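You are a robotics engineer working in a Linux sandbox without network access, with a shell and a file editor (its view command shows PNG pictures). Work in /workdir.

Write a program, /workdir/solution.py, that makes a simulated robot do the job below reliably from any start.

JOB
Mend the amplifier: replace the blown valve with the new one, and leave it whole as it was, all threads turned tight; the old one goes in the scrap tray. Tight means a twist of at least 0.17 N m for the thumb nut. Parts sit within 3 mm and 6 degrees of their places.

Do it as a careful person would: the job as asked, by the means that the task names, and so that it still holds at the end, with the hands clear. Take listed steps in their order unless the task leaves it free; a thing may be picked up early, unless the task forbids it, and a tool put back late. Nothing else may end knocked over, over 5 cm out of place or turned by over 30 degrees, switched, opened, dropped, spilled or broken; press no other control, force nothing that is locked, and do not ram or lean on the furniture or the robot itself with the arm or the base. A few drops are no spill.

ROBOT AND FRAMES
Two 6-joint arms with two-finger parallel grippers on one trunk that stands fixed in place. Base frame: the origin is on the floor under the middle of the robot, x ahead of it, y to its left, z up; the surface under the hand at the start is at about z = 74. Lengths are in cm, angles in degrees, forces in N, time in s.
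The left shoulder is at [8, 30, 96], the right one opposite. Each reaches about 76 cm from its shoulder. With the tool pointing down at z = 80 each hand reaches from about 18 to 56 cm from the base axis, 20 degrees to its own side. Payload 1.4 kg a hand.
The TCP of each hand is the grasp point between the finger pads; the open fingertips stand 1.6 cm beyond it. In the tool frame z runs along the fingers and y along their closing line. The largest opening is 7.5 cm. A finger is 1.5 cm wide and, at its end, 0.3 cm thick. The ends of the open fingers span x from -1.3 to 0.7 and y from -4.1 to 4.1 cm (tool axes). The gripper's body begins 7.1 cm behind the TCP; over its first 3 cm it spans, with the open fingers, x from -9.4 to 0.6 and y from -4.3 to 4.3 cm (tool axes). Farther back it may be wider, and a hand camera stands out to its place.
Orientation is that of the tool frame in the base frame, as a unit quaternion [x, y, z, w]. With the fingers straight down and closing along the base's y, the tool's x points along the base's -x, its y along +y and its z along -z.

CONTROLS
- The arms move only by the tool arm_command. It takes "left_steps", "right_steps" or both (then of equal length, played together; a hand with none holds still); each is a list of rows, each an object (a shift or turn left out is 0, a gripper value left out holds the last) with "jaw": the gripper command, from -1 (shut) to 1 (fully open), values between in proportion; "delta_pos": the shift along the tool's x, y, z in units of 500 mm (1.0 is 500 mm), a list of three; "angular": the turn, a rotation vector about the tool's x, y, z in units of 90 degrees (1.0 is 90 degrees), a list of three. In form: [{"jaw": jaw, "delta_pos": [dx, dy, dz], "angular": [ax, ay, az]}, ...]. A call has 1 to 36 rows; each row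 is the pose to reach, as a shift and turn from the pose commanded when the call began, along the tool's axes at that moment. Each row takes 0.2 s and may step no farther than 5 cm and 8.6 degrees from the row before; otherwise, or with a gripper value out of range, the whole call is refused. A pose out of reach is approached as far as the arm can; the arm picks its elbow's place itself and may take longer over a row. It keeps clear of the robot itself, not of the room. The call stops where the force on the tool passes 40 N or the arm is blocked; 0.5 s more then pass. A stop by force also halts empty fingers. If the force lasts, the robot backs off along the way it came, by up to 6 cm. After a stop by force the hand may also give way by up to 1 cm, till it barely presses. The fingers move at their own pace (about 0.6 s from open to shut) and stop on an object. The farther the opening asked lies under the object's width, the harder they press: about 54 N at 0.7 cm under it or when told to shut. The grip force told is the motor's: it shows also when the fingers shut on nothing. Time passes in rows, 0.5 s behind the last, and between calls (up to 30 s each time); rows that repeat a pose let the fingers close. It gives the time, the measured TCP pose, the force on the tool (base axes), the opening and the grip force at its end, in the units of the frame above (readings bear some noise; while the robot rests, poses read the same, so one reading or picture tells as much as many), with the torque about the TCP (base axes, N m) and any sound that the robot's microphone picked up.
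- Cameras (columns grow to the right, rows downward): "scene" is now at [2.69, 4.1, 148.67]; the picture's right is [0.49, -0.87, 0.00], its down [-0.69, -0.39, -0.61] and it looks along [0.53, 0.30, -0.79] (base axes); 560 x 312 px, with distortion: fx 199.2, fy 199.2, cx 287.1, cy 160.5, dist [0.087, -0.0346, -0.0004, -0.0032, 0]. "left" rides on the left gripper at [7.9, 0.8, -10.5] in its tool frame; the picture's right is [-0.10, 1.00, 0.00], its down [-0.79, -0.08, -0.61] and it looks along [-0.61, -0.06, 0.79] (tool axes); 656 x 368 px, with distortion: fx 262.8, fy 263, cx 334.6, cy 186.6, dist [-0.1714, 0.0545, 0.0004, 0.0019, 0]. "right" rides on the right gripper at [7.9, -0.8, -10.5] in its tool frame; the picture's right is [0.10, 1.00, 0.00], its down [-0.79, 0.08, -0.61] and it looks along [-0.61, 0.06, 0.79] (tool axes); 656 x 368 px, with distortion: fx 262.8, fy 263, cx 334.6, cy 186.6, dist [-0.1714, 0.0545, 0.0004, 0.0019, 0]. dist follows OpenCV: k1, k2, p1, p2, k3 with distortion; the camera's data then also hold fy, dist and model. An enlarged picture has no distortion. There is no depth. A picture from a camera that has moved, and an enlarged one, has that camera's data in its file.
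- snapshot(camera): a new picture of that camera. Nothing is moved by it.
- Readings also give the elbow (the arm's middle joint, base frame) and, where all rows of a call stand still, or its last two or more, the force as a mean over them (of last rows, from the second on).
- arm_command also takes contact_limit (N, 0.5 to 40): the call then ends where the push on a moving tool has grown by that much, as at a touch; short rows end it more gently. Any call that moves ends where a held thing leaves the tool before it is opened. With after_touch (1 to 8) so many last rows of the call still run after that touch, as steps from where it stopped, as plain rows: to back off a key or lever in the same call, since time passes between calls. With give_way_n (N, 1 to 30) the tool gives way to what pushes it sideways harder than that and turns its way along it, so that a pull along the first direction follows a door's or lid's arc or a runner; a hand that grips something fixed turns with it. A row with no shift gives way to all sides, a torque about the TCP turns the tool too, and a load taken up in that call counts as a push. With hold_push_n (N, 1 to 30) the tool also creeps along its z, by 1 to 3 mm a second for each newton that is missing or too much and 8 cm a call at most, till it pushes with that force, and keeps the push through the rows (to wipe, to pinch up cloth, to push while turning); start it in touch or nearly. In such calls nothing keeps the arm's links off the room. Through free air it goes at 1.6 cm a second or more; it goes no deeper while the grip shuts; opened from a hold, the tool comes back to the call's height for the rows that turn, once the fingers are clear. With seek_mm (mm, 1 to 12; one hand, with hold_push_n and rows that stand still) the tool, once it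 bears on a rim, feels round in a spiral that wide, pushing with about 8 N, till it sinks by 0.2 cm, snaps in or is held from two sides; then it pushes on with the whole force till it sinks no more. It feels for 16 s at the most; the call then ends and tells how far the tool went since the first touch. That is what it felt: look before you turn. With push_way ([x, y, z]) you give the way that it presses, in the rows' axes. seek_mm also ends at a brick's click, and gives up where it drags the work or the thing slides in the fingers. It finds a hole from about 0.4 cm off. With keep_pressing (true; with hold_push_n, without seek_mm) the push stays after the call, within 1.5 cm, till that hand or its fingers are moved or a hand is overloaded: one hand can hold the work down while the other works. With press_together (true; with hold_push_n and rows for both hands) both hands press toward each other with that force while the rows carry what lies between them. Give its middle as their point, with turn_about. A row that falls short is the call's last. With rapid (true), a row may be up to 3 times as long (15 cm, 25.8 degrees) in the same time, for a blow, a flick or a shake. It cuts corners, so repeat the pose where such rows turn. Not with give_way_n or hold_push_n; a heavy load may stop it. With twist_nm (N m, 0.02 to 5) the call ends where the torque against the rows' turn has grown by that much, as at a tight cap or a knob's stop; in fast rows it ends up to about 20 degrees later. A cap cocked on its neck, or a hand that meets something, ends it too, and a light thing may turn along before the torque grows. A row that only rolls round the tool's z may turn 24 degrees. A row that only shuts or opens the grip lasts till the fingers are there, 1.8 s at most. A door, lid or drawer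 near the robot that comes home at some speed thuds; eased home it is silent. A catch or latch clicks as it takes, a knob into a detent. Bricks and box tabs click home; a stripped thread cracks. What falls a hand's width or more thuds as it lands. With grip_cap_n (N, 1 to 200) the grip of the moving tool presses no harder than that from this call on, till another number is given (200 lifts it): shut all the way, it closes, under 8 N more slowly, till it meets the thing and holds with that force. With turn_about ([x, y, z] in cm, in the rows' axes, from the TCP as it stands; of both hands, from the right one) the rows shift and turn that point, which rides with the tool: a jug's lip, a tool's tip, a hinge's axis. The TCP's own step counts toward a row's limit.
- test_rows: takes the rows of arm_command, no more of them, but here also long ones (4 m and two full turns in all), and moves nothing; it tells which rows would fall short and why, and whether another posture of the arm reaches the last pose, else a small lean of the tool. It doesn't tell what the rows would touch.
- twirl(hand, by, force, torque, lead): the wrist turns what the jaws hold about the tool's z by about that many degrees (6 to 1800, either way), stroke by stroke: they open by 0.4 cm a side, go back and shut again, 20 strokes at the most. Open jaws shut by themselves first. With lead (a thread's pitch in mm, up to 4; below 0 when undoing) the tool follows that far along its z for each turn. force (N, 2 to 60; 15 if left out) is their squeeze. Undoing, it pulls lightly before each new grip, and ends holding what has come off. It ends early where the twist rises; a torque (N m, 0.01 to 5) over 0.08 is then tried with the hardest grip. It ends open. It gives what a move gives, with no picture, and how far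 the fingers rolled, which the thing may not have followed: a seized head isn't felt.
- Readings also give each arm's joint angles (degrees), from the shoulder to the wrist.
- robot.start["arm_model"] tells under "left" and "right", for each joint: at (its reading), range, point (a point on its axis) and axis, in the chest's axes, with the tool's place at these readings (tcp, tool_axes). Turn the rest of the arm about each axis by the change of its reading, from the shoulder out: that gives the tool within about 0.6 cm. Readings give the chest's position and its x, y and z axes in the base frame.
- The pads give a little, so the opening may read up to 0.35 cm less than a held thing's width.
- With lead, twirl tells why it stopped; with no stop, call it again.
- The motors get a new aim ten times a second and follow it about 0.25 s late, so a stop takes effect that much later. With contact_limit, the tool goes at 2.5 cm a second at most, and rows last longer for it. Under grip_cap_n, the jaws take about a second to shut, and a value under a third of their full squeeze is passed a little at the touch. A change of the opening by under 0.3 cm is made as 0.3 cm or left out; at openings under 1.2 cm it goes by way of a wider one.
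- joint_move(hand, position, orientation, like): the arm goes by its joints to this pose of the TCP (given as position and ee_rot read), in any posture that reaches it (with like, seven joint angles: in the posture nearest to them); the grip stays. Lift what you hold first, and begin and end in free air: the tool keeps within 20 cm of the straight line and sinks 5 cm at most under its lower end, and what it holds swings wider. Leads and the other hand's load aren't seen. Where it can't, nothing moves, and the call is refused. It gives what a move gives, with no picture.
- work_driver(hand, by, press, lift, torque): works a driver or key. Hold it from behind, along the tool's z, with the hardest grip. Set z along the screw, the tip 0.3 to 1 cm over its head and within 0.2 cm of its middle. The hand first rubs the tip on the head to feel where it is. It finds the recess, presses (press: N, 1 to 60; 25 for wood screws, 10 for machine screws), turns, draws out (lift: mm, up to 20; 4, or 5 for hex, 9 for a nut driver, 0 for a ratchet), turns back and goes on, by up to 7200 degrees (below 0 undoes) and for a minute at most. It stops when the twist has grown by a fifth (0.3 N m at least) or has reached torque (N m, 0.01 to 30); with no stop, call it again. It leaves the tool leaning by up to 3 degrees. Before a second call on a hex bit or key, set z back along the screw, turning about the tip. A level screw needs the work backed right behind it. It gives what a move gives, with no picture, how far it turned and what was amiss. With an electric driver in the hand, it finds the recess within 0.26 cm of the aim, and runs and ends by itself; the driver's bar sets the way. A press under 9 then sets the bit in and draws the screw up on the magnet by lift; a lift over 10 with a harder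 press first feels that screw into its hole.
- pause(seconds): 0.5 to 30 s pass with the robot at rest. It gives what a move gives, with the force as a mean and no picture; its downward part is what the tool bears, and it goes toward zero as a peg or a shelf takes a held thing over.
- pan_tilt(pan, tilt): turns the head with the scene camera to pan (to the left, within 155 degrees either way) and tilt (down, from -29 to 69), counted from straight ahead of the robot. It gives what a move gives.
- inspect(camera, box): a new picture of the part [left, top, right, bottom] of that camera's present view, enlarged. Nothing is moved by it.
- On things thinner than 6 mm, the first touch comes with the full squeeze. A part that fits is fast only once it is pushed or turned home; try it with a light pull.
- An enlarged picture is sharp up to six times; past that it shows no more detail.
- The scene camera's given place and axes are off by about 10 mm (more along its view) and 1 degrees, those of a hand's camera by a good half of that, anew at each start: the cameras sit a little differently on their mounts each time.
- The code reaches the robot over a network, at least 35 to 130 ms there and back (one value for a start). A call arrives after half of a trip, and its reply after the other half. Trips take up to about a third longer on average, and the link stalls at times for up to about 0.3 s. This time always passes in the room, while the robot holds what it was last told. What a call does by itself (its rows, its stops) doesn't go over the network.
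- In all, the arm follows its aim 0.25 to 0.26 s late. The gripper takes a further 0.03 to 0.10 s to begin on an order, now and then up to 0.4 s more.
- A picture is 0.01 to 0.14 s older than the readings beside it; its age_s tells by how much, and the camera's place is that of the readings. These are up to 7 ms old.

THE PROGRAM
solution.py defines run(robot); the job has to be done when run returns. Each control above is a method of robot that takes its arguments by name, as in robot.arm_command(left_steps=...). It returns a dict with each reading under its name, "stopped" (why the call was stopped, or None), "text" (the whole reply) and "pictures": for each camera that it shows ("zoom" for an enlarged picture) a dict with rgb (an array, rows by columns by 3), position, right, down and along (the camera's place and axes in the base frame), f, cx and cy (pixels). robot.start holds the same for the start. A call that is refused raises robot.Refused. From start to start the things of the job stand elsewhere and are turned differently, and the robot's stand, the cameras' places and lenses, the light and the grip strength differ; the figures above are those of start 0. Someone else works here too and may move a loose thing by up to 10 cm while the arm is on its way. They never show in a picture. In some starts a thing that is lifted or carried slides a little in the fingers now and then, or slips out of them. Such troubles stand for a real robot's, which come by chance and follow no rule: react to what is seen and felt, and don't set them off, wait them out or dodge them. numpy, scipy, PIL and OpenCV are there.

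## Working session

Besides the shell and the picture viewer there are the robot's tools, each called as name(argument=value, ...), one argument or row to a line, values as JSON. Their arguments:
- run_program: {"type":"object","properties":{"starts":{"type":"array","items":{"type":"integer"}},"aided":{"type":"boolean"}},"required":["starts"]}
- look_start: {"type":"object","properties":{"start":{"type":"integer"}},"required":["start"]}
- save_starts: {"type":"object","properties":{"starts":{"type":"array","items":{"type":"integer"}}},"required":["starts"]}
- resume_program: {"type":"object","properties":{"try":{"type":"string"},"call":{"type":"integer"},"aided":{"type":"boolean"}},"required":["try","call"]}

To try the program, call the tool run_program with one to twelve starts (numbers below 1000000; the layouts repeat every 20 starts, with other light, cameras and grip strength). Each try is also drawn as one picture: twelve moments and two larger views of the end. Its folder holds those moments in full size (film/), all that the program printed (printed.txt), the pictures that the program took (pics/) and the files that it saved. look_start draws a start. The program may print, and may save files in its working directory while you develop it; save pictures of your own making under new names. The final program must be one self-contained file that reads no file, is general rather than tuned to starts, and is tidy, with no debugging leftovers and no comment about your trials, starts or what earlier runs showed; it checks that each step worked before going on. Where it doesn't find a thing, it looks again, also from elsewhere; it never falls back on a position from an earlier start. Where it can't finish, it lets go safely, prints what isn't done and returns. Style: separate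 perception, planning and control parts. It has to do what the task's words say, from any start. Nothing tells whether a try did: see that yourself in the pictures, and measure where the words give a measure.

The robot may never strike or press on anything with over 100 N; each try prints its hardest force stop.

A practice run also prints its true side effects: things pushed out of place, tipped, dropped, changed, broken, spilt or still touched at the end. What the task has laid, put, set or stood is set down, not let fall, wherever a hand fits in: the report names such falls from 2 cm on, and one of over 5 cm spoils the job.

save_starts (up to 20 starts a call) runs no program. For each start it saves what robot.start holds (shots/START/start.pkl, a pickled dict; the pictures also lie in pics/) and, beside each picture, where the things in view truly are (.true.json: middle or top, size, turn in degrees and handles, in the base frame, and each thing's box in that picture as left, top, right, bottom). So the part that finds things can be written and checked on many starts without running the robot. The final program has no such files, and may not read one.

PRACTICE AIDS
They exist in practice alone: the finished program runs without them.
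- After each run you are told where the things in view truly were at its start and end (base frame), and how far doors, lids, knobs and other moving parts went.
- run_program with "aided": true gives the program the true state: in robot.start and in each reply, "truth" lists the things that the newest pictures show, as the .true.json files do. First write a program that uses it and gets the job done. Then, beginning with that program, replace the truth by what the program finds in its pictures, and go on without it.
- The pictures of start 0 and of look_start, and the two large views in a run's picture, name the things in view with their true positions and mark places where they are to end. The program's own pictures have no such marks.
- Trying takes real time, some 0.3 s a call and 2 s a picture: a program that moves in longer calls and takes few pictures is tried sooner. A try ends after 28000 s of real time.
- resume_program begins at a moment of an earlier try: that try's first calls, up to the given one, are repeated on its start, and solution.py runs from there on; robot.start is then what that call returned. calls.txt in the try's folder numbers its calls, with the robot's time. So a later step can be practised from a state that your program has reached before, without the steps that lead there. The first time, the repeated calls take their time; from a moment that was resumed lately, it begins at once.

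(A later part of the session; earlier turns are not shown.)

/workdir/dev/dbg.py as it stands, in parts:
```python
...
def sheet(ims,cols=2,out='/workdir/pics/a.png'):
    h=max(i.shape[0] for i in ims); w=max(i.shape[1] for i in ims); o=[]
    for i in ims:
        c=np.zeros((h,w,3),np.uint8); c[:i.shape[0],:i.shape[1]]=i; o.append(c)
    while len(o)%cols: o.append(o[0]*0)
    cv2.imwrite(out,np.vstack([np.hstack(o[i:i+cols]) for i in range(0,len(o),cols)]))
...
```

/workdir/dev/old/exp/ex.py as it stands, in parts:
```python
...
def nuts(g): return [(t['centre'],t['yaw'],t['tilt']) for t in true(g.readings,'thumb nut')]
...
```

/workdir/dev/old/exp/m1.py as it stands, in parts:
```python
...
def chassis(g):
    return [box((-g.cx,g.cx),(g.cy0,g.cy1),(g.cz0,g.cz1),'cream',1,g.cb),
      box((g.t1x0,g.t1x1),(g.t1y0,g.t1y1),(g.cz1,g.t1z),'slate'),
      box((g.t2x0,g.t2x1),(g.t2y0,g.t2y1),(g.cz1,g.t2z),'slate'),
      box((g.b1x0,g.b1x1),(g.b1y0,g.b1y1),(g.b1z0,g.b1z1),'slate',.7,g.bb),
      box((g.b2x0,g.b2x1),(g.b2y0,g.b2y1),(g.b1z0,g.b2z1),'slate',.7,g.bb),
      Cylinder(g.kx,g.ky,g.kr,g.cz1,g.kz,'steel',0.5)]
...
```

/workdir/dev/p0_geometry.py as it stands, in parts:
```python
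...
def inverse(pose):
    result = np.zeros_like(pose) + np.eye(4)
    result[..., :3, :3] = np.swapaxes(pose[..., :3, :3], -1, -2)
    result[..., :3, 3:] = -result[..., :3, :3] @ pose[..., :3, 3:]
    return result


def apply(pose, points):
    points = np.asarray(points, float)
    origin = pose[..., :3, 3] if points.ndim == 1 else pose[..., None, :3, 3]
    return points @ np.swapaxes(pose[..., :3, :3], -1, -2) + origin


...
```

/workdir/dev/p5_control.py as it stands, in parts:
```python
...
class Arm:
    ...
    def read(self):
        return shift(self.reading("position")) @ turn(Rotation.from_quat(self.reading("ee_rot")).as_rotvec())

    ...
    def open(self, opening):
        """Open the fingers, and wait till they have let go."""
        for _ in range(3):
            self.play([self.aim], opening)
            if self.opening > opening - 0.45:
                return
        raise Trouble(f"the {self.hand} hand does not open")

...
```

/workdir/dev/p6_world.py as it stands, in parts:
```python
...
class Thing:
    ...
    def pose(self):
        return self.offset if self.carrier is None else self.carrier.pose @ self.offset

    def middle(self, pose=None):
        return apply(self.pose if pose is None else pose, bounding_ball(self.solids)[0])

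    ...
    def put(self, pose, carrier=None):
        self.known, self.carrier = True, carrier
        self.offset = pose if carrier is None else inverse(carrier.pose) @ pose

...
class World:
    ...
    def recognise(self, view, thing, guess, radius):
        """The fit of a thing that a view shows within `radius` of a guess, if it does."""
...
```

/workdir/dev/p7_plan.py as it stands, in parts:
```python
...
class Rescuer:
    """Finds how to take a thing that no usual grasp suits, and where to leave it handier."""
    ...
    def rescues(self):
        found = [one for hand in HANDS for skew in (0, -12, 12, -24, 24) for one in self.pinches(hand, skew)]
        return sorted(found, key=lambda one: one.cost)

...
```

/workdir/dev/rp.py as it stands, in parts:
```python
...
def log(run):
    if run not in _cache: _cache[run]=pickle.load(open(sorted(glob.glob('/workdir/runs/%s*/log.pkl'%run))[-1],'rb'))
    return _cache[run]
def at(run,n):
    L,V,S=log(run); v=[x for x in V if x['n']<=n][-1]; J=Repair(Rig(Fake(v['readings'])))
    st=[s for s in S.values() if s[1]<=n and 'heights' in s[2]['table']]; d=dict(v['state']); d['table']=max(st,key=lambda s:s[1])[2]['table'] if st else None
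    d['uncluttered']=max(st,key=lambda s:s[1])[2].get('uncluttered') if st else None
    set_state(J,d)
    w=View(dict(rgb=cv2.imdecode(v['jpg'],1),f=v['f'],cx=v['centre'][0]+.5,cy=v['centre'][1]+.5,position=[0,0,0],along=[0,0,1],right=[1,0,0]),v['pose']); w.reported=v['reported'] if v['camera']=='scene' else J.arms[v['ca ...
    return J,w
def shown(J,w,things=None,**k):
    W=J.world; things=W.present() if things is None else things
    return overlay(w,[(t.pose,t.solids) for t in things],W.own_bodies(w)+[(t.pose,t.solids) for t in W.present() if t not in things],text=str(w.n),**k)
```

```bash
cd /workdir && cat > /tmp/a.py <<'E'
exec(open('/workdir/dev/rp.py').read())
L,V,S=log('046_start204')
print([ (v['n'],v['camera']) for v in V if v['n']>200 and v['camera']!='scene'][:40])
ims=[]
for n in (214,):
    J,w=at('046_start204',n); ims.append(shown(J,w))
for v in V:
    if v['n']>300 and v['camera']!='scene' and len(ims)<6 and v['n']%3==0:
        J,w=at('046_start204',v['n']); ims.append(shown(J,w))
sheet(ims,3)
E
OMP_NUM_THREADS=1 python3 /tmp/a.py; cat dev/p3_models.py; grep -n "stand_up\|rescue" runs/046_start204/trace.txt | cut -c1-120 | tail -22
```

```text
[(214, 'right'), (247, 'right'), (253, 'right'), (255, 'right'), (260, 'right'), (278, 'right'), (299, 'right'), (307, 'right'), (310, 'right'), (318, 'right'), (320, 'right'), (329, 'right'), (336, 'right'), (339, 'right'), (347, 'right'), (349, 'right'), (354, 'right'), (362, 'right'), (365, 'right'), (375, 'right'), (377, 'right'), (387, 'right'), (395, 'right'), (425, 'right'), (431, 'right'), (433, 'right'), (444, 'right'), (446, 'right'), (449, 'right'), (451, 'right'), (454, 'right'), (456, 'right'), (467, 'right'), (472, 'right'), (481, 'right'), (485, 'left'), (495, 'left'), (497, 'left'), (504, 'left'),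 (516, 'right')]


# =============================================================================
# Perception: shapes of the parts. The amplifier's frame stands on the table under
# the middle socket, x along the row of valves, y toward the back.
# =============================================================================

TABLE = 74.0
DECK, SOCKET_TOP = 5.4, 6.85
STUD_X, STUD_TOP = 6.8, 17.3
NUT_RADIUS, NUT_HEIGHT, COLLAR = 1.23, 1.3, 0.3
CAGE_HEIGHT, HANDLE_HEIGHT = 10.6, 2.0
SHIELD_HEIGHT = 8.8
BAR_HEIGHT = 0.8

CHASSIS = [
    box((-12, 12), (-4.02, 11.57), (0.56, DECK), "cream", 1, 0.3),
    box((-10.18, -3.02), (6.4, 9.16), (DECK, 11), "slate"),
    box((3.82, 9.8), (6.4, 9.16), (DECK, 11), "slate"),
    box((-9.45, -3.75), (4.8, 10.6), (6.1, 10.18), "slate", 0.6, 0.5),
    box((4.6, 9.12), (4.8, 10.6), (6.1, 10.18), "slate", 0.6, 0.5),
    Cylinder(0.3, 7.77, 1.37, DECK, 10.6, "steel", 0.5),
    Cylinder(0, 0, 1.63, DECK, SOCKET_TOP, "china", 0.5),
    disc(0, 0, 1.05, SOCKET_TOP, "groove"),
    disc(0, 0, 0.7, SOCKET_TOP + 0.01, "china"),
] + [solid for side in (-1, 1) for solid in (
    Cylinder(side * STUD_X, 0, 0.295, DECK, STUD_TOP - 0.1, "steel"),
    Cylinder(side * 4.2, 0, 1.1, DECK, 6.7, "china", 0.3),
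    Cylinder(side * 4.2, 0, 0.9, 6.7, 11.1, "glass", 0))]


def cage_solids():
    x, y, half = 8.23, 2.68, 0.14
    solids = [box((-8.5, 8.5), (-2.8, 2.8), (10.33, CAGE_HEIGHT), "slate"),
              box((-2.39, 2.39), (-0.7, 0.7), (10.3, CAGE_HEIGHT + HANDLE_HEIGHT), "brown", 1, 0.15)]

    def strip(x0, x1, y0, y1, heights, weight):
        solids.append(box((x0 - half, x1 + half), (y0 - half, y1 + half), heights, "black", weight, creases=False))

    for side in (-1, 1):
        for place in np.linspace(-x, x, 8):
            strip(place, place, side * y, side * y, (0.6, 9.6), 0.4)
        for place in (-1.0, 1.0):
            strip(side * x, side * x, place, place, (0.6, 9.6), 0.4)
        for heights in ((0, 0.6), (9.6, 10.33)):
            strip(-x, x, side * y, side * y, heights, 0.7)
            strip(side * x, side * x, 2 * half - y, y - 2 * half, heights, 0.7)
    return solids


CAGE = cage_solids()
CAGE_BULK = [box((-8.5, 8.5), (-2.8, 2.8), (0, CAGE_HEIGHT), "slate"), CAGE[1]]
NUT = [Cylinder(0, 0, NUT_RADIUS, COLLAR + 0.01, NUT_HEIGHT - 0.01, "knurl", 0.3), Cylinder(0, 0, 0.68, 0, COLLAR, "knurl", 0.3),
       disc(0, 0, NUT_RADIUS, NUT_HEIGHT, "brass", 2), disc(0, 0, 0.34, NUT_HEIGHT + 0.01, "knurl", 1.5),
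       disc(0, 0, NUT_RADIUS, COLLAR, "brass", 2), disc(0, 0, 0.34, -0.01, "groove", 1.5)]
SHIELD = [Cylinder(0, 0, 2.04, 0, SHIELD_HEIGHT, "red"), disc(0, 0, 1.09, SHIELD_HEIGHT, "maroon")]
BAR = [box((-7.59, 7.59), (-0.89, 0.89), (0, BAR_HEIGHT), "brown")] + [
    disc(x, 0, 0.4, BAR_HEIGHT, "groove") for x in (-STUD_X, STUD_X)]


def valve_solids(base_colour):
    return [Cylinder(0, 0, 0.98, 0.15, 1.35, "slate", 0.15),
            Cylinder(0, 0, 1.57, 1.35, 2.82, base_colour, 1.5),
            Cylinder(0, 0, 1.43, 2.82, 6.7, "glass", 0.6),
            Cylinder(0, 0, 1.1, 6.7, 7.8, "glass", 0)]


TRAY_FLOOR = 0.4
TRAY = [Hull([(sx * (6.47 - inset - dx), sy * (4.97 - inset - dy), z) for inset, z in ((0, 3), (0.22, 0))
              for dx, dy in ((0, 0.5), (0.5, 0)) for sx in (-1, 1) for sy in (-1, 1)], "blue", creases=False)]
TRAY_BULK = [box((-6.1, 6.1), (-4.6, 4.6), (0, TRAY_FLOOR), "blue")] + [solid for side in (-1, 1) for solid in (
    box((-6.5, 6.5), (side * 4.6, side * 5), (0, 3), "blue"), box((side * 6.1, side * 6.5), (-4.6, 4.6), (0, 3), "blue"))]
STAND = [box((-5.2, 5.2), (-2.5, 2.5), (0, 1.8), "wood", 1, 0.15)] + [disc(x, 0, 1.05, 1.8, "groove") for x in (-2.7, 2.7)]

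CAMERA_MOUNT = {hand: frame((7.92, 0.76 * side, -10.5), (-0.6087, -0.0597 * side, 0.7912), (-0.0975 * side, 0.9952, 0))
                for hand, side in SIDE.items()}


def finger_solids(opening):
    """The gripper in its tool frame. Each section is (front x, back x, z, pad, thickness)."""
    solids = [box((-9.4, 0.7), (-opening / 2 - 3.3, opening / 2 + 3.3), (-10, -4.99), "black", 0)]
    for side in (-1, 1):
        def corners(*points):
            return [(x, side * (opening / 2 - 0.04 + y), z) for x, y, z in points]
        tip = corners((0.72, 0, 1.37), (-0.48, 0, 1.55), (0.72, 0.216, 1.37), (-0.48, 0.216, 1.55))
        knee = corners((0.676, 0.068, -0.97), (-2.75, 0.068, -0.97), (0.676, 0.645, -0.97), (-2.75, 0.3, -0.97))
        root = corners((0.536, 0.433, -5), (-6.42, 0.433, -5), (0.536, 2.463, -5), (-6.42, 0.5, -5))
        solids += [Hull(tip + knee, "black", creases=False), Hull(knee + root, "black", creases=False)]
    return solids


TRUNK = [box((-10, 17.2), (-38, 38), (70, 92), "black", 0)]


def balls(xs, ys, zs, radius):
    """Rows of x, y, z and radius for a lattice of balls."""
    return np.column_stack(combinations(xs, ys, zs, radius))


def cover(solids):
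    """A lattice of balls that fills the box around some solids."""
    corners = corners_of(solids)
    low, high = corners.min(0), corners.max(0)
    radius = min(2.1, (high - low).min() / 2)
    counts = np.ceil((high - low - 2 * radius) / (1.5 * radius) - 0.01).astype(int) + 1
    return balls(*map(np.linspace, low + radius, high - radius, counts), 1.2 * radius)


def finger_balls(opening):
    sections = ((1.2, -0.35, 0.33), (0.5, -0.9, 0.4), (-0.3, -1.6, 0.5), (-1.3, -2.5, 0.7),
                (-2.7, -3.6, 0.95), (-4.3, -5.0, 1.25), (-6.0, -7.0, 1.8))
    blades = [balls(np.linspace(back, 0.7 - 0.9 * radius, 3), side * (opening / 2 + radius - 0.2), z, radius)
              for z, back, radius in sections for side in (-1, 1)]
    heels = [balls(-8.85, side * (opening / 2 + np.array([1.15, 1.95])), -5.65, 1.0) for side in (-1, 1)]
    return np.vstack(blades + heels)


LINK_BALLS = {
    1: balls(0, 0, (14, 20, 26), 4.5),
    2: balls(-6, 0, (1, 6, 11, 16, 20), 3.8),
    3: np.vstack([balls(0, 0, 0, 4.3), balls(-3, 0, 3, 3.8)]),
    4: np.vstack([balls((-4.5, -7.5), 0, 0.5, 3.8), balls(-6.5, 0, -3, 3.3)]),
    6: np.vstack([balls((-7.8, -4.4, -1), (-3, 0, 3), -8.6, 2.0), balls(-4.4, 0, (-11.5, -14.5, -17.5), 3.4),
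                  balls(-8.5, np.linspace(-3.4, 3.4, 5), -8, 1.3), balls(-8.5, (-3.4, 3.4), -9.4, 1.3),
                  balls(-8, 0, -11.5, 2.0), balls((0, 2, 4, 6), 0, -11.2, 1.0), balls(8.5, 0, -11.3, 2.2)])}


def arm_balls(hand, joints, opening, load=np.zeros((0, 4))):
    """Centres and radii of balls that cover an arm, and a load given in its tool frame."""
    frames = arm_frames(hand, joints)
    groups = [(6, finger_balls(opening)), *LINK_BALLS.items(), (6, load)]
    return (np.concatenate([apply(frames[link], rows[:, :3]) for link, rows in groups], -2),
            np.concatenate([rows[:, 3] for _, rows in groups]))
169: 228  297.8     rescue(thumb nut) -> None  cpu 4.1
176: 238  308.2 stand_up(thumb nut)
177: 238  308.2   rescue(thumb nut)
178: 238  308.2     rescue(thumb nut) -> None  cpu 4.3
225: 307  425.2 stand_up(thumb nut)
254: 336  461.5 stand_up(guard cage)
282: 362  490.7 stand_up(keeper bar)
311: 395  531.1 stand_up(valve shield)
312: 395  531.1 stand_up(thumb nut)
313: 395  531.1   rescue(thumb nut)
314: 395  531.1     rescue(thumb nut) -> None  cpu 3.1
322: 406  543.0 stand_up(thumb nut)
323: 406  543.0   rescue(thumb nut)
324: 406  543.0     rescue(thumb nut) -> None  cpu 3.0
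331: 416  552.2 stand_up(thumb nut)
332: 416  552.2   rescue(thumb nut)
333: 416  552.2     rescue(thumb nut) -> None  cpu 3.0
338: 422  562.1 stand_up(thumb nut)
613: 759 1038.8     rescue(thumb nut)
614: 759 1038.8       rescue(thumb nut) -> None  cpu 3.6
625: 770 1052.1     rescue(thumb nut)
626: 770 1052.1       rescue(thumb nut) -> None  cpu 3.7
```

View /workdir/pics/a.png

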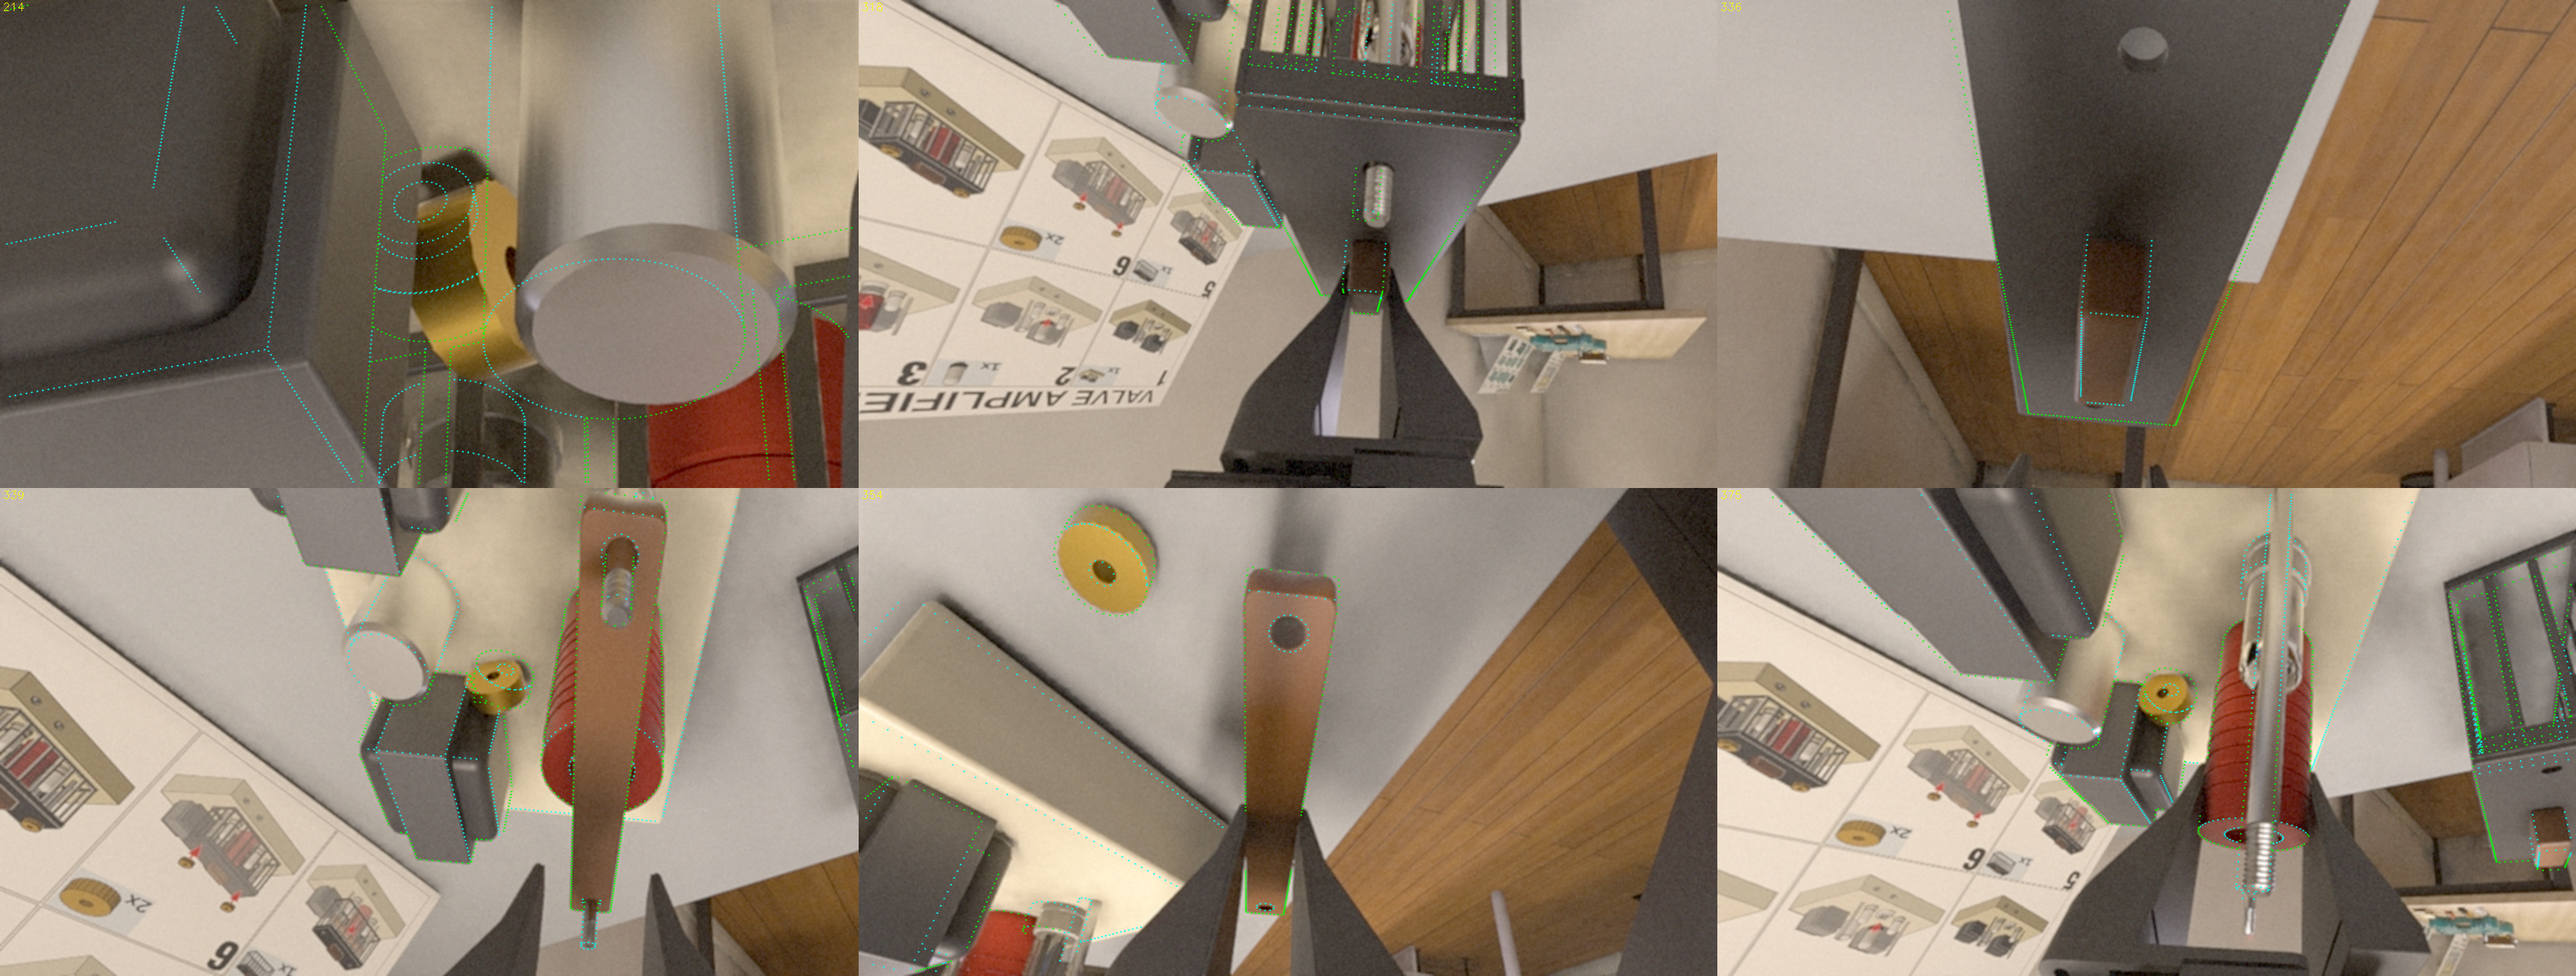

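```bash
cd /workdir && cat dev/p6_world.py
```

```text
# =============================================================================
# Perception: the things of the job and where they are
# =============================================================================

PINCH, FINGERTIP = np.array([-0.1, 0.0, 0.9]), np.array([0.1, 0.0, 1.45])


def standing(period):
    """The ways to stand for a thing that looks the same after turning by `period`."""
    return turn_z(np.arange(0, period, 15.0))


def lying(middle, height, tilt):
    """The ways to lie for a round thing, with its middle over the origin."""
    return standing(360) @ shift(0, 0, height) @ turn_y(tilt) @ shift(0, 0, -middle)


def fit_outline(view, likeness, solids, poses, reach, loyalty=0.0):
    """Slide a small body level, by `reach` at most, till pixels of its colour fill its outline and no more.

    Of several poses, the first is kept unless another has more support by `loyalty`.
    """
    cell, half, middle = 0.06, 3.3, apply(poses[0], bounding_ball(solids)[0])
    pattern, ground = (view.project(table_grid(middle, size, cell, middle[2]))[0] for size in (half, half + reach))
    seen, fits = sample(likeness, ground), []
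    for pose in poses:
        outline = view.outline(pose, solids)
        inside = sample(outline, pattern) > 0.5
        ring = ndimage.binary_dilation(inside, iterations=7) & ~inside
        template = inside / max(inside.sum(), 1) - ring / max(ring.sum(), 1)
        scores = cv2.matchTemplate(seen, np.float32(template), cv2.TM_CCORR)
        slide = cell * (np.array(np.unravel_index(scores.argmax(), scores.shape)) - len(scores) // 2)
        fits.append(Fit(shift(*slide, 0) @ pose, support=scores.max(), amount=np.sqrt(outline.sum())))
    return max(fits, key=lambda fit: fit.support + loyalty * (fit is fits[0]))


def face_shades(view, pose, radii):
    """Brightness along circles on the face of a nut that a view shows, and how squarely it shows the top."""
    facing, angles = unit(apply(inverse(pose), view.pose[:3, 3]))[2], np.linspace(0, 2 * np.pi, 48, endpoint=False)
    x, y = np.outer(radii, np.cos(angles)), np.outer(radii, np.sin(angles))
    pixels, depth = view.project(apply(pose, np.dstack([x, y, 0 * x + NUT_HEIGHT * (facing > 0)])))
    return np.log(view.colours(pixels, round(max(0.7, 0.02 * view.f / depth.mean()), 1)).mean(-1) + 20), facing


def hole_contrast(view, pose):
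    """How well the rim of a nut's hole shows where a pose has it."""
    (inner, outer, face), _ = face_shades(view, pose, (0.24, 0.44, 0.6))
    return np.median(np.abs(inner - outer) - np.abs(outer - face))


def right_way_round(view, pose):
    """A nut's pose, turned over if need be. The face that shows is plain unless it bears the collar."""
    over, radii = shift(0, 0, NUT_HEIGHT + COLLAR) @ turn_y(180), np.linspace(0.42, 0.98, 15)
    facing = face_shades(view, pose, radii)[1]
    if abs(facing) < 0.42:
        return pose
    top_shown = pose if facing > 0 else pose @ over
    shade = face_shades(view, top_shown, radii)[0]
    roughness = np.abs(shade[4:] + shade[:-4] - 2 * shade[2:-2]).max(0).mean()
    return top_shown if roughness < 0.15 else top_shown @ over


class Thing:
    """A thing of the job. It stands at `offset` from its carrier, or else in the base frame.

    It looks the same after a spin by `period`. `seat` is its place on the amplifier, `grasp` the
    number of its latest grasp among those of its `handling`, and `bias` the error, in the tool's
    frame, of its fit when it is in a hand. A fit with more support than `sure` leaves no doubt.
    """

    def __init__(self, name, solids, period, attitudes=None, seat=None, bulk=None, sure=0.62):
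        self.name, self.solids, self.seat, self.sure = name, solids, seat, sure
        self.attitudes = standing(period) if attitudes is None else attitudes
        self.spins = turn_z(np.arange(0, 360, period))
        self.bulk, self.balls = bulk or solids, cover(solids)
        self.slopes = np.unique(np.rint(angle_between(self.attitudes[:, :3, 2], UP)))
        self.known, self.carrier, self.offset = False, None, None
        self.handling, self.grasp, self.bias = None, None, np.eye(4)

    @property
    def pose(self):
        return self.offset if self.carrier is None else self.carrier.pose @ self.offset

    def middle(self, pose=None):
        return apply(self.pose if pose is None else pose, bounding_ball(self.solids)[0])

    def bottom(self, pose):
        return apply(pose, corners_of(self.solids))[:, 2].min()

    def floor(self, pose):
        """The height of what bears it."""
        return self.bottom(pose) if self.bottom(pose) > TABLE + 1.5 else TABLE

    def ways_to_rest(self):
        """Its attitudes, in groups of the same slope."""
        return [self.attitudes[np.abs(angle_between(self.attitudes[:, :3, 2], UP) - slope) < 1] for slope in self.slopes]

    def stands_on_table(self):
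        return self.known and self.pose[2, 2] > 0.9 and self.floor(self.pose) == TABLE

    def lies_askew(self, pose):
        """Whether it leans on something, or has come to rest above the table."""
        return np.abs(self.slopes - angle_between(pose[:3, 2], UP)).min() > 8 or self.floor(pose) > TABLE

    def shown_in(self, view):
        return view.without_glare() if self.solids is NUT else view

    def put(self, pose, carrier=None):
        self.known, self.carrier = True, carrier
        self.offset = pose if carrier is None else inverse(carrier.pose) @ pose

    def found_at(self, pose):
        """Take the pose, among those that look alike, that is turned least from the last one."""
        poses = pose @ self.spins
        alike = [1] if self.offset is None else np.einsum("nij,ij->n", poses[:, :3, :3], self.pose[:3, :3])
        self.put(poses[np.argmax(alike)])

    def come_to_rest(self):
        """Tip into the nearest of the ways to rest on a table."""
        axis, middle = self.pose[:3, 2], self.middle()
        tips = self.slopes - angle_between(axis, UP)
        tip = turn(np.radians(tips[np.abs(tips).argmin()]) * unit(np.cross(UP, axis)))
        self.put(shift(middle) @ tip @ shift(-middle) @ self.pose)

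    def lose(self):
        self.put(self.pose)
        self.known = False


class World:
    """What is believed about the table, and how pictures correct it."""

    def __init__(self, calibration, arms):
        self.calibration, self.arms, self.table = calibration, arms, TableMap()
        self.uncluttered, self.snags = self.table.explained, []
        socket, valve_attitudes = shift(0, 0, DECK + 0.1), lying(4, 1.5, 92)
        nut_attitudes = np.vstack([standing(1), lying(0.7, NUT_RADIUS, 90), [shift(0, 0, NUT_HEIGHT) @ turn_y(180)]])
        shield_attitudes = np.vstack([standing(1), lying(4.4, 2.04, 90)])
        self.chassis = Thing("amplifier", CHASSIS, 360)
        self.nuts = [Thing("thumb nut", NUT, 5, nut_attitudes, shift(x, 0, DECK + CAGE_HEIGHT))
                     for x in (-STUD_X, STUD_X)]
        self.cage = Thing("guard cage", CAGE, 180, seat=shift(0, 0, DECK), bulk=CAGE_BULK)
        self.bar = Thing("keeper bar", BAR, 180, seat=shift(0, 0, DECK + SHIELD_HEIGHT), sure=0.7)
        self.shield = Thing("valve shield", SHIELD, 5, shield_attitudes, shift(0, 0, DECK))
        self.old_valve = Thing("blown valve", valve_solids("brown"), 5, valve_attitudes, socket, sure=0.73)
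        self.new_valve = Thing("new valve", valve_solids("black"), 5, valve_attitudes, socket, sure=0.73)
        self.tray = Thing("scrap tray", TRAY, 180, bulk=TRAY_BULK)
        self.stand = Thing("valve stand", STAND, 180)
        self.covers = [*self.nuts, self.cage, self.bar, self.shield]
        self.things = [self.chassis, *self.covers, self.old_valve, self.new_valve, self.tray, self.stand]
        self.chassis.carrier, self.chassis.offset = calibration, np.eye(4)
        for part in (*self.covers, self.old_valve):
            part.carrier, part.offset = self.chassis, part.seat

    def load(self, arm):
        return next((thing for thing in self.things if thing.carrier is arm), None)

    def fitted(self, part):
        return part.carrier is self.chassis

    def present(self):
        return [thing for thing in self.things if (self.chassis if self.fitted(thing) else thing).known]

    def shape(self, thing):
        """A thing's solids with those of the parts fitted to it."""
        return thing.solids + [solid.shifted(part.offset[:3, 3])
                               for part in self.things if part.carrier is thing for solid in part.solids]

    def arm_body(self, arm):
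        return np.eye(4), [Balls(*arm_balls(arm.hand, arm.true_joints, arm.opening))]

    def own_bodies(self, view):
        """The robot as a view shows it."""
        return [(np.eye(4), TRUNK)] + [(arm.pose, finger_solids(arm.opening)) if hand == view.camera
                                       else self.arm_body(arm) for hand, arm in self.arms.items()]

    def surroundings(self, view, thing):
        return self.own_bodies(view) + [(other.pose, other.solids) for other in self.present()
                                        if other is not thing and other.carrier is not thing]

    def map_table(self, view):
        colour, self.table = self.table.colour_in(view), TableMap()
        resting = [(thing.pose, thing.solids) for thing in self.present()]
        self.table.update(view, colour, resting, self.own_bodies(view))
        self.uncluttered = self.uncluttered | self.table.explained

    def fit_fingers(self, view, before=None):
        """Fit the fingers in their own camera's view, going on from an earlier fit."""
        view.pose = CAMERA_MOUNT[view.camera]
        pose, doubt = np.eye(4), spread(view.pose, (0.4, 0.4, 0.7), 0.4)
        if before:
            pose, doubt = before.pose, 2 * before.covariance + 0.003 * doubt
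        return fit_body([view], pose, finger_solids(self.arms[view.camera].opening), doubt, spacing=4)

    def observe_amplifier(self, view):
        """Learn from a picture of the amplifier. Returns False if it is not to be seen where it should be."""
        calibration, shape, others = self.calibration, self.shape(self.chassis), self.surroundings(view, self.chassis)
        calibration.loosen_amplifier(0.02, 0.05)
        doubt = 2 * calibration.amplifier_doubt(view) + spread(view.pose, 0.1, 0.3)
        fit = fit_body([view], calibration.amplifier, shape, doubt, others)
        if fit.support < 0.8:
            again = fit_body([view], fit.pose, shape, doubt / 4, others)
            fit = again if again.support > fit.support + 0.05 else fit
        if fit.support < 0.6 or fit.amount < 40 or calibration.surprise(view, fit)[2] > 6.5:
            return False
        calibration.learn(view, fit)
        view.pose = calibration.true_camera(view.camera, view.reported, view.joints)
        return True

    def relearn_arm(self, view):
        """Learn an arm's errors afresh, if its camera's picture shows the amplifier."""
        before = self.calibration.covariance.copy()
        self.calibration.loosen_arm(view.camera)
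        if self.observe_amplifier(view):
            return True
        self.calibration.covariance = before
        return False

    def brassiness(self, view, nut):
        """How much each pixel looks like the brass of a nut, with the other nut left out."""
        rgb = view.without_glare().blurred(1.0) / self.table.colour_in(view)
        brass = np.clip(5 * (rgb[..., 1] - rgb[..., 2]) / (rgb[..., 1] + rgb[..., 2] + 0.1) - 0.5, 0, 1)
        for other in self.present():
            if other in self.nuts and other is not nut:
                brass[view.outline(other.pose, [Cylinder(0, 0, NUT_RADIUS + 0.15, 0, NUT_HEIGHT + 0.1, "brass")])] = 0
        return brass

    def fit_resting(self, view, thing, guess, distance, angle):
        """Fit a thing that may have slid and turned on the table by about so much."""
        if thing in self.nuts and guess[2, 2] < 0.9:
            middle = thing.middle(guess)
            poses = shift(middle) @ turn_z(angle * np.r_[0:7, -6:0]) @ shift(-middle) @ guess
            return fit_outline(view, self.brassiness(view, thing), NUT, poses, 3 * distance, loyalty=0.02)
        rise, tilt = (distance, angle) if thing not in self.nuts and thing.lies_askew(guess) else (0.05, 0.3)
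        freedom = spread(shift(thing.middle(guess)), (distance, distance, rise), (tilt, tilt, angle))
        fit = fit_body([thing.shown_in(view)], guess, self.shape(thing), self.calibration.camera_doubt(view) + freedom,
                       self.surroundings(view, thing), spacing=5)
        if thing is not self.chassis:
            # The distance told by its size is about as doubtful as the height of the table.
            ray, sunk = thing.middle(fit.pose) - view.pose[:3, 3], thing.floor(guess) - thing.bottom(fit.pose)
            fit.pose = shift(0.4 * sunk * ray[2] * ray / (ray @ ray)) @ fit.pose
        return fit

    def fit_gripped(self, view, thing, distance, angle):
        """Fit a thing that may have slid and swung between the fingers by about so much."""
        tool = self.arms[view.camera].pose
        freedom = spread(tool @ shift(PINCH), (distance, 0.04, distance), (0.4, angle, 0.4))
        bias = tool @ thing.bias @ inverse(tool)
        fit = fit_body([thing.shown_in(view)], bias @ thing.pose, thing.solids, freedom,
                       self.surroundings(view, thing), spacing=5)
        fit.pose = inverse(bias) @ fit.pose
        return fit

    def fit_seated(self, view, part):
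        """Fit a part that should be sitting on its seat."""
        pose = self.chassis.pose @ part.seat
        freedom = spread(shift(part.middle(pose)), (0.12, 0.12, 0.5), (1.5, 1.5, 1.5))
        return fit_body([view], pose, part.solids, freedom, self.surroundings(view, part), spacing=5)

    def near_seat(self, part, pose, distance):
        return np.linalg.norm(part.middle(pose) - part.middle(self.chassis.pose @ part.seat)) < distance

    def tray_is_filled(self, view):
        """Whether something covers a part of the tray's floor."""
        x, y = combinations(np.linspace(-5.5, 5.5, 34), np.linspace(-4, 4, 25))
        pixels, depth = view.project(apply(self.tray.pose, np.column_stack([x, y, 0 * x + TRAY_FLOOR])))
        seen = view.contains(pixels) & (view.cast(pixels, self.own_bodies(view))[0] > depth)
        return (warmth(view.colours(pixels[None])[0][seen]) > -0.08).sum() > 20

    def resting_points(self, view, pixel):
        """Where the middle of a nut that shows at a pixel can be: over the table, or on top of something."""
        points = [view.on_plane(pixel, TABLE + 0.7)]
        for thing in self.present():
            for solid in thing.bulk:
                point = view.on_plane(pixel, apply(thing.pose, solid.corners)[:, 2].max() + 0.7)
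                if solid.distance(apply(inverse(thing.pose), [point - 0.7 * UP]))[0] < 0.2:
                    points.append(point)
        return [point for point in points if self.table.lookup(self.uncluttered & (self.table.inland > 0), point, False)]

    def nut_guesses(self, view, nut):
        """Places where a view shows a bit of brass that belongs to nothing else."""
        brass = self.brassiness(view, nut) > 0.8
        stats, pixels = cv2.connectedComponentsWithStats(brass.astype(np.uint8))[2:]
        pixels, sizes = pixels[1:], np.sqrt(stats[1:, cv2.CC_STAT_AREA]) / view.f
        hidden_from, found = view.cast(pixels, self.surroundings(view, nut))[0], []
        for pixel, size, limit in zip(pixels[sizes > 0.005], sizes[sizes > 0.005], hidden_from[sizes > 0.005]):
            for point in self.resting_points(view, pixel):
                depth = view.project(point)[1]
                if depth < limit and 0.6 < size * depth < 3.4:
                    doubt = 0.1 * np.linalg.norm(point - nut.middle()) + abs(size * depth - 2)
                    found.append((doubt, shift(point - 0.7 * UP)))
        return [pose for _, pose in sorted(found, key=lambda hit: hit[0])[:4]]

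    def guesses(self, view, thing):
        """Where in a view a lost thing may be, the likeliest first."""
        if thing in self.nuts:
            return self.nut_guesses(view, thing)
        found = scan(view, self.table, self.shape(thing), thing.attitudes, self.surroundings(view, thing), 4)
        if thing is not self.chassis and thing.offset is not None:
            found.sort(key=lambda hit: 0.003 * np.linalg.norm(thing.middle(hit[1]) - thing.middle()) - hit[0])
        shoulders = [arm_base(hand) for hand in HANDS]
        return [pose for score, pose in found if score > 0.1 and cdist([thing.middle(pose)], shoulders).min() < 82]

    def recognise_nut(self, view, nut, guess, radius):
        brass, floor, fits = self.brassiness(view, nut), nut.floor(guess), []
        found = fit_outline(view, brass, NUT, shift(*nut.middle(guess)[:2], floor) @ nut.attitudes, radius)
        for attitudes in nut.ways_to_rest() if found.support > 0.5 else ():
            poses = shift(*nut.middle(found.pose)[:2], floor) @ np.concatenate([attitudes, turn_z(7.5) @ attitudes])
            pose = right_way_round(view, fit_outline(view, brass, NUT, poses, 1.2).pose)
            fits.append(fit_outline(view, brass, NUT, [raised(pose, floor - nut.bottom(pose))], 0.6))
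        best = max(fits, key=lambda fit: fit.support + np.clip(hole_contrast(view, fit.pose), 0, 0.2), default=found)
        return best if best.support > 0.6 else None

    def recognise(self, view, thing, guess, radius):
        """The fit of a thing that a view shows within `radius` of a guess, if it does."""
        if thing in self.nuts:
            return self.recognise_nut(view, thing, guess, radius)
        near = guess[:3, 3] if thing is self.chassis else thing.middle(guess)
        others, fits = self.surroundings(view, thing), []
        for attitudes in thing.ways_to_rest():
            count = 2 if attitudes[0, 2, 2] < 0.7 else 1
            found = search(view, self.table, self.shape(thing), attitudes, near, radius, others, count)
            fits += [self.fit_resting(view, thing, guess, 0.8, 8) for score, guess in found if score > 0.15]
        best = max(fits, key=lambda fit: fit.support, default=None)
        return best if best and best.support > thing.sure else None
```

```bash
cd /workdir && sed -n 489,560p runs/046_start199/trace.txt | cut -c1-160
```

```text
 603  871.5 fit_nut(thumb nut)
 603  871.5   bring(thumb nut, ., l2)
 603  871.5     transfer(thumb nut, .) -> l2 cost 0.5  
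 603  871.5     grasp(thumb nut, l2, @[38.9 -6.9 74. ])
 604  878.8       travel(left, @[38.7 -6.5 80.4], 3.75) -> None  
 606  879.9         fit_resting(view606, thumb nut, @[38.9 -6.9 74. ], 0.60, 4) -> fit 0.00/0  
 608  881.8           find_on_seat(left, thumb nut) ->  thumb nut at [38.86 -6.91 74.67] err [ 5.36 -5.61  0.07] tilt 0.2/0 
 610  883.1           find_near(left, thumb nut, @[34.2 -2.4 74. ]) ->  thumb nut at [34.05 -1.94 74.66] err [ 0.55 -0.64  0.06] tilt 180.0/0 
 610  883.1         find_in(view608, thumb nut) ->  thumb nut at [34.05 -1.94 74.66] err [ 0.55 -0.64  0.06] tilt 180.0/0 
 610  883.1       sight(thumb nut, left) ->  thumb nut at [34.05 -1.94 74.66] err [ 0.55 -0.64  0.06] tilt 180.0/0 
 610  883.1       -> False thumb nut at [34.05 -1.94 74.66] err [ 0.55 -0.64  0.06] tilt 180.0/0 
 610  883.1     transfer(thumb nut, .) -> None  
 610  883.1     rescue(thumb nut)
 610  883.1       rescue(thumb nut) -> (left cost 57 open 3.8 pinch [0.  0.  0.7] tilt 30,@[30.5  7.  75.8])  cpu 5.5
 611  893.9       travel(left, @[33.8 -2.2 79.9], 3.75) -> None  
 613  895.0         fit_resting(view613, thumb nut, @[34.  -1.9 75.3], 0.60, 4) -> fit 0.81/133  
 613  895.0       sight(thumb nut, left) ->  thumb nut at [33.99 -1.4  74.66] err [ 0.49 -0.1   0.06] tilt 180.0/0 
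 616  897.3         fit_resting(view616, thumb nut, @[34.  -1.4 75.3], 0.60, 4) -> fit 0.81/138  
 616  897.3       sight(thumb nut, left) ->  thumb nut at [33.99 -1.46 74.66] err [ 0.49 -0.16  0.06] tilt 180.0/0 
 620  900.1         fit_resting(view620, thumb nut, @[34.  -1.5 75.3], 0.60, 4) -> fit 0.80/143  
 620  900.1       seems_moved(left, thumb nut) -> False thumb nut at [33.99 -1.46 74.66] err [ 0.49 -0.16  0.06] tilt 180.0/0 
 625  905.5       close 30 width 2.34 grip 26.9
 627  909.0       raise_clear thumb nut 4.5 lags [0.2  0.22]
 627  909.0         !! TROUBLE found no way to move the left hand there
 627  909.0 recover(thumb nut)
 627  909.0   back_off()
 630  915.6   survey((amplifier), ())
 634  916.7       learn scene fit 0.70/202 surprise 0.6
 634  916.7     observe_amplifier(view634) -> True  
 636  926.6     travel(left, @[ 23.2  54.6 102. ]) -> None  
 637  927.4     travel(right, @[ 23.2 -54.6 102. ]) -> None  
 640  928.5 fit_nut(thumb nut)
 640  928.5   bring(thumb nut, ., l2)
 640  928.5     rescue(thumb nut)
 640  928.5       rescue(thumb nut) -> (left cost 0 open 0.0 pinch [0.  0.  0.7] tilt 20,@[30.5  8.5 75.8])  
 641  938.2       travel(left, @[30.5  8.5 80.7]) -> None  
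 643  939.3         fit_gripped(view643, thumb nut, 0.25, 2.50) -> fit 0.82/204  
 643  939.3       sight_load(left, thumb nut) ->  thumb nut at [31.58  8.82 80.44] err [ 0.58 -0.28  0.24] tilt 102.6/75 
 643  939.3       set_down(left, thumb nut, @[30.5  8.5 75.8])
 649  948.0         release(left, thumb nut) ->  thumb nut at [32.14  8.11 75.79] err [ 1.14 -0.19  0.59] tilt 104.9/90 
 649  948.0         ->  thumb nut at [32.14  8.11 75.79] err [ 1.14 -0.19  0.59] tilt 90.0/90 
 651  957.7         travel(left, @[33.7  9.  82.4], 7.50) -> None  
 653  958.8         find_near(left, thumb nut, @[31.7  7.6 75.8]) ->  thumb nut at [31.49  8.   75.23] err [ 0.49 -0.3   0.03] tilt 90.0/90 
 653  958.8       look_closely(thumb nut) ->  thumb nut at [31.49  8.   75.23] err [ 0.49 -0.3   0.03] tilt 90.0/90 
 653  958.8       ->  thumb nut at [31.49  8.   75.23] err [ 0.49 -0.3   0.03] tilt 90.0/90 
 653  958.8     transfer(thumb nut, .) -> None  
 653  958.8     rescue(thumb nut)
 653  958.8       rescue(thumb nut) -> (left cost 4 open 3.8 pinch [-0.   0.   0.8] tilt 30,@[30.5  6.5 74.5])  cpu 3.9
 654  964.1       travel(left, @[31.1  7.6 80.6], 3.75) -> None  
 656  965.2         fit_resting(view656, thumb nut, @[32.   8.5 75.2], 0.60, 4) -> fit 0.91/131  
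 656  965.2       sight(thumb nut, left) ->  thumb nut at [31.43  8.06 75.23] err [ 0.43 -0.24  0.03] tilt 90.0/90 
 660  968.3         fit_resting(view660, thumb nut, @[31.9  8.5 75.2], 0.60, 4) -> fit 0.91/144  
 660  968.3       seems_moved(left, thumb nut) -> False thumb nut at [31.43  8.06 75.23] err [ 0.43 -0.24  0.03] tilt 90.0/90 
 665  973.9       close 30 width 2.40 grip 27.3
 667  976.5       raise_clear thumb nut 4.5 lags [0.03 0.04]
 668  980.3       travel(left, @[30.5  7.  80.3]) -> None  
 670  981.5         fit_gripped(view670, thumb nut, 0.25, 2.50) -> fit 0.53/133  
 670  981.5         fit_gripped(view670, thumb nut, 0.80, 12) -> fit 0.60/144  
 670  981.5       sight_load(left, thumb nut) ->  thumb nut at [31.1   5.94 80.1 ] err [ 0.7  -0.36 -0.1 ] tilt 14.9/15 
 670  981.5       set_down(left, thumb nut, @[30.5  6.5 74.5])
 676  991.0         release(left, thumb nut) ->  thumb nut at [31.64  5.48 75.  ] err [ 0.54 -0.62  0.4 ] tilt 13.6/0 
 676  991.0         ->  thumb nut at [31.64  5.48 75.  ] err [ 0.54 -0.62  0.4 ] tilt 0.0/0 
 677  994.3         travel(left, @[33.2  6.4 81.6], 7.50) -> None  
 679  995.4         find_near(left, thumb nut, @[31.6  5.5 74.4]) ->  thumb nut at [31.46  5.84 74.67] err [ 0.36 -0.26  0.07] tilt 0.0/0 
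 679  995.4       look_closely(thumb nut) ->  thumb nut at [31.46  5.84 74.67] err [ 0.36 -0.26  0.07] tilt 0.0/0 
 679  995.4       ->  thumb nut at [31.46  5.84 74.67] err [ 0.36 -0.26  0.07] tilt 0.0/0 
 679  995.4     transfer(thumb nut, .) -> l2 cost 0.5  
 679  995.4     grasp(thumb nut, l2, @[31.5  5.8 74. ])
 680  999.0       travel(left, @[31.4  6.2 80.4], 3.75) -> None  
 682 1000.1         fit_resting(view682, thumb nut, @[31.5  5.8 74. ], 0.60, 4) -> fit 0.97/237  
 682 1000.1       sight(thumb nut, left) ->  thumb nut at [31.7   5.67 74.57] err [ 0.6  -0.43 -0.03] tilt 0.2/0 
 686 1003.2         fit_resting(view686, thumb nut, @[31.7  5.7 73.9], 0.60, 4) -> fit 0.97/270  
```

```bash
cd /workdir && cat > /tmp/a.py <<'E'
exec(open('/workdir/dev/rp.py').read())
J,w=at('046_start204',395); W=J.world; P=J.planner
nut=[n for n in W.nuts if n.known and n.pose[2,3]>78][0]
print('est',apply(inverse(W.chassis.pose),nut.middle()).round(2), (inverse(W.chassis.pose)@nut.pose)[:3,2].round(2))
for n in (339,375,377):
    J2,w=at('046_start204',n); W2=J2.world
    nut2=W2.nuts[W.nuts.index(nut)]
    f=W2.recognise(w,nut2,nut2.pose,2.5)
    if f:
        loc=inverse(W2.chassis.pose)@f.pose
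        print(n,round(f.support,2),apply(inverse(W2.chassis.pose),nut2.middle(f.pose)).round(2), loc[:3,2].round(2))
        best=loc
        nut.put(W.chassis.pose@loc)
        t=time.time(); r=Rescuer(W,nut).rescues(); print(len(r),[ (round(x.cost),x.hand) for x in r[:5]],time.time()-t)
print([t for t in w.truth if 'nut' in t['name']])
E
OMP_NUM_THREADS=1 python3 /tmp/a.py
```

```text
est [-2.44  4.67  6.64] [ 0.96 -0.27  0.  ]
339 0.78 [-2.83  4.95  6.64] [ 0.99  0.12 -0.  ]
0 [] 2.584179401397705
375 0.78 [-2.75  4.89  6.64] [ 1.   -0.01  0.  ]
0 [] 2.6280577182769775
377 0.8 [-2.81  5.01  6.64] [ 0.99  0.12 -0.  ]
0 [] 2.50268292427063
[{'name': 'thumb nut', 'centre': [49.9, -13.5, 80.6], 'size': [2.5, 2.4, 1.3], 'yaw': -71.0, 'tilt': 90, 'foot_top_z': [79.4, 81.8]}, {'name': 'thumb nut', 'centre': [29.9, -20.2, 74.6], 'size': [2.5, 2.4, 1.3], 'yaw': 176.0, 'tilt': 0, 'foot_top_z': [74.0, 75.3]}]
```

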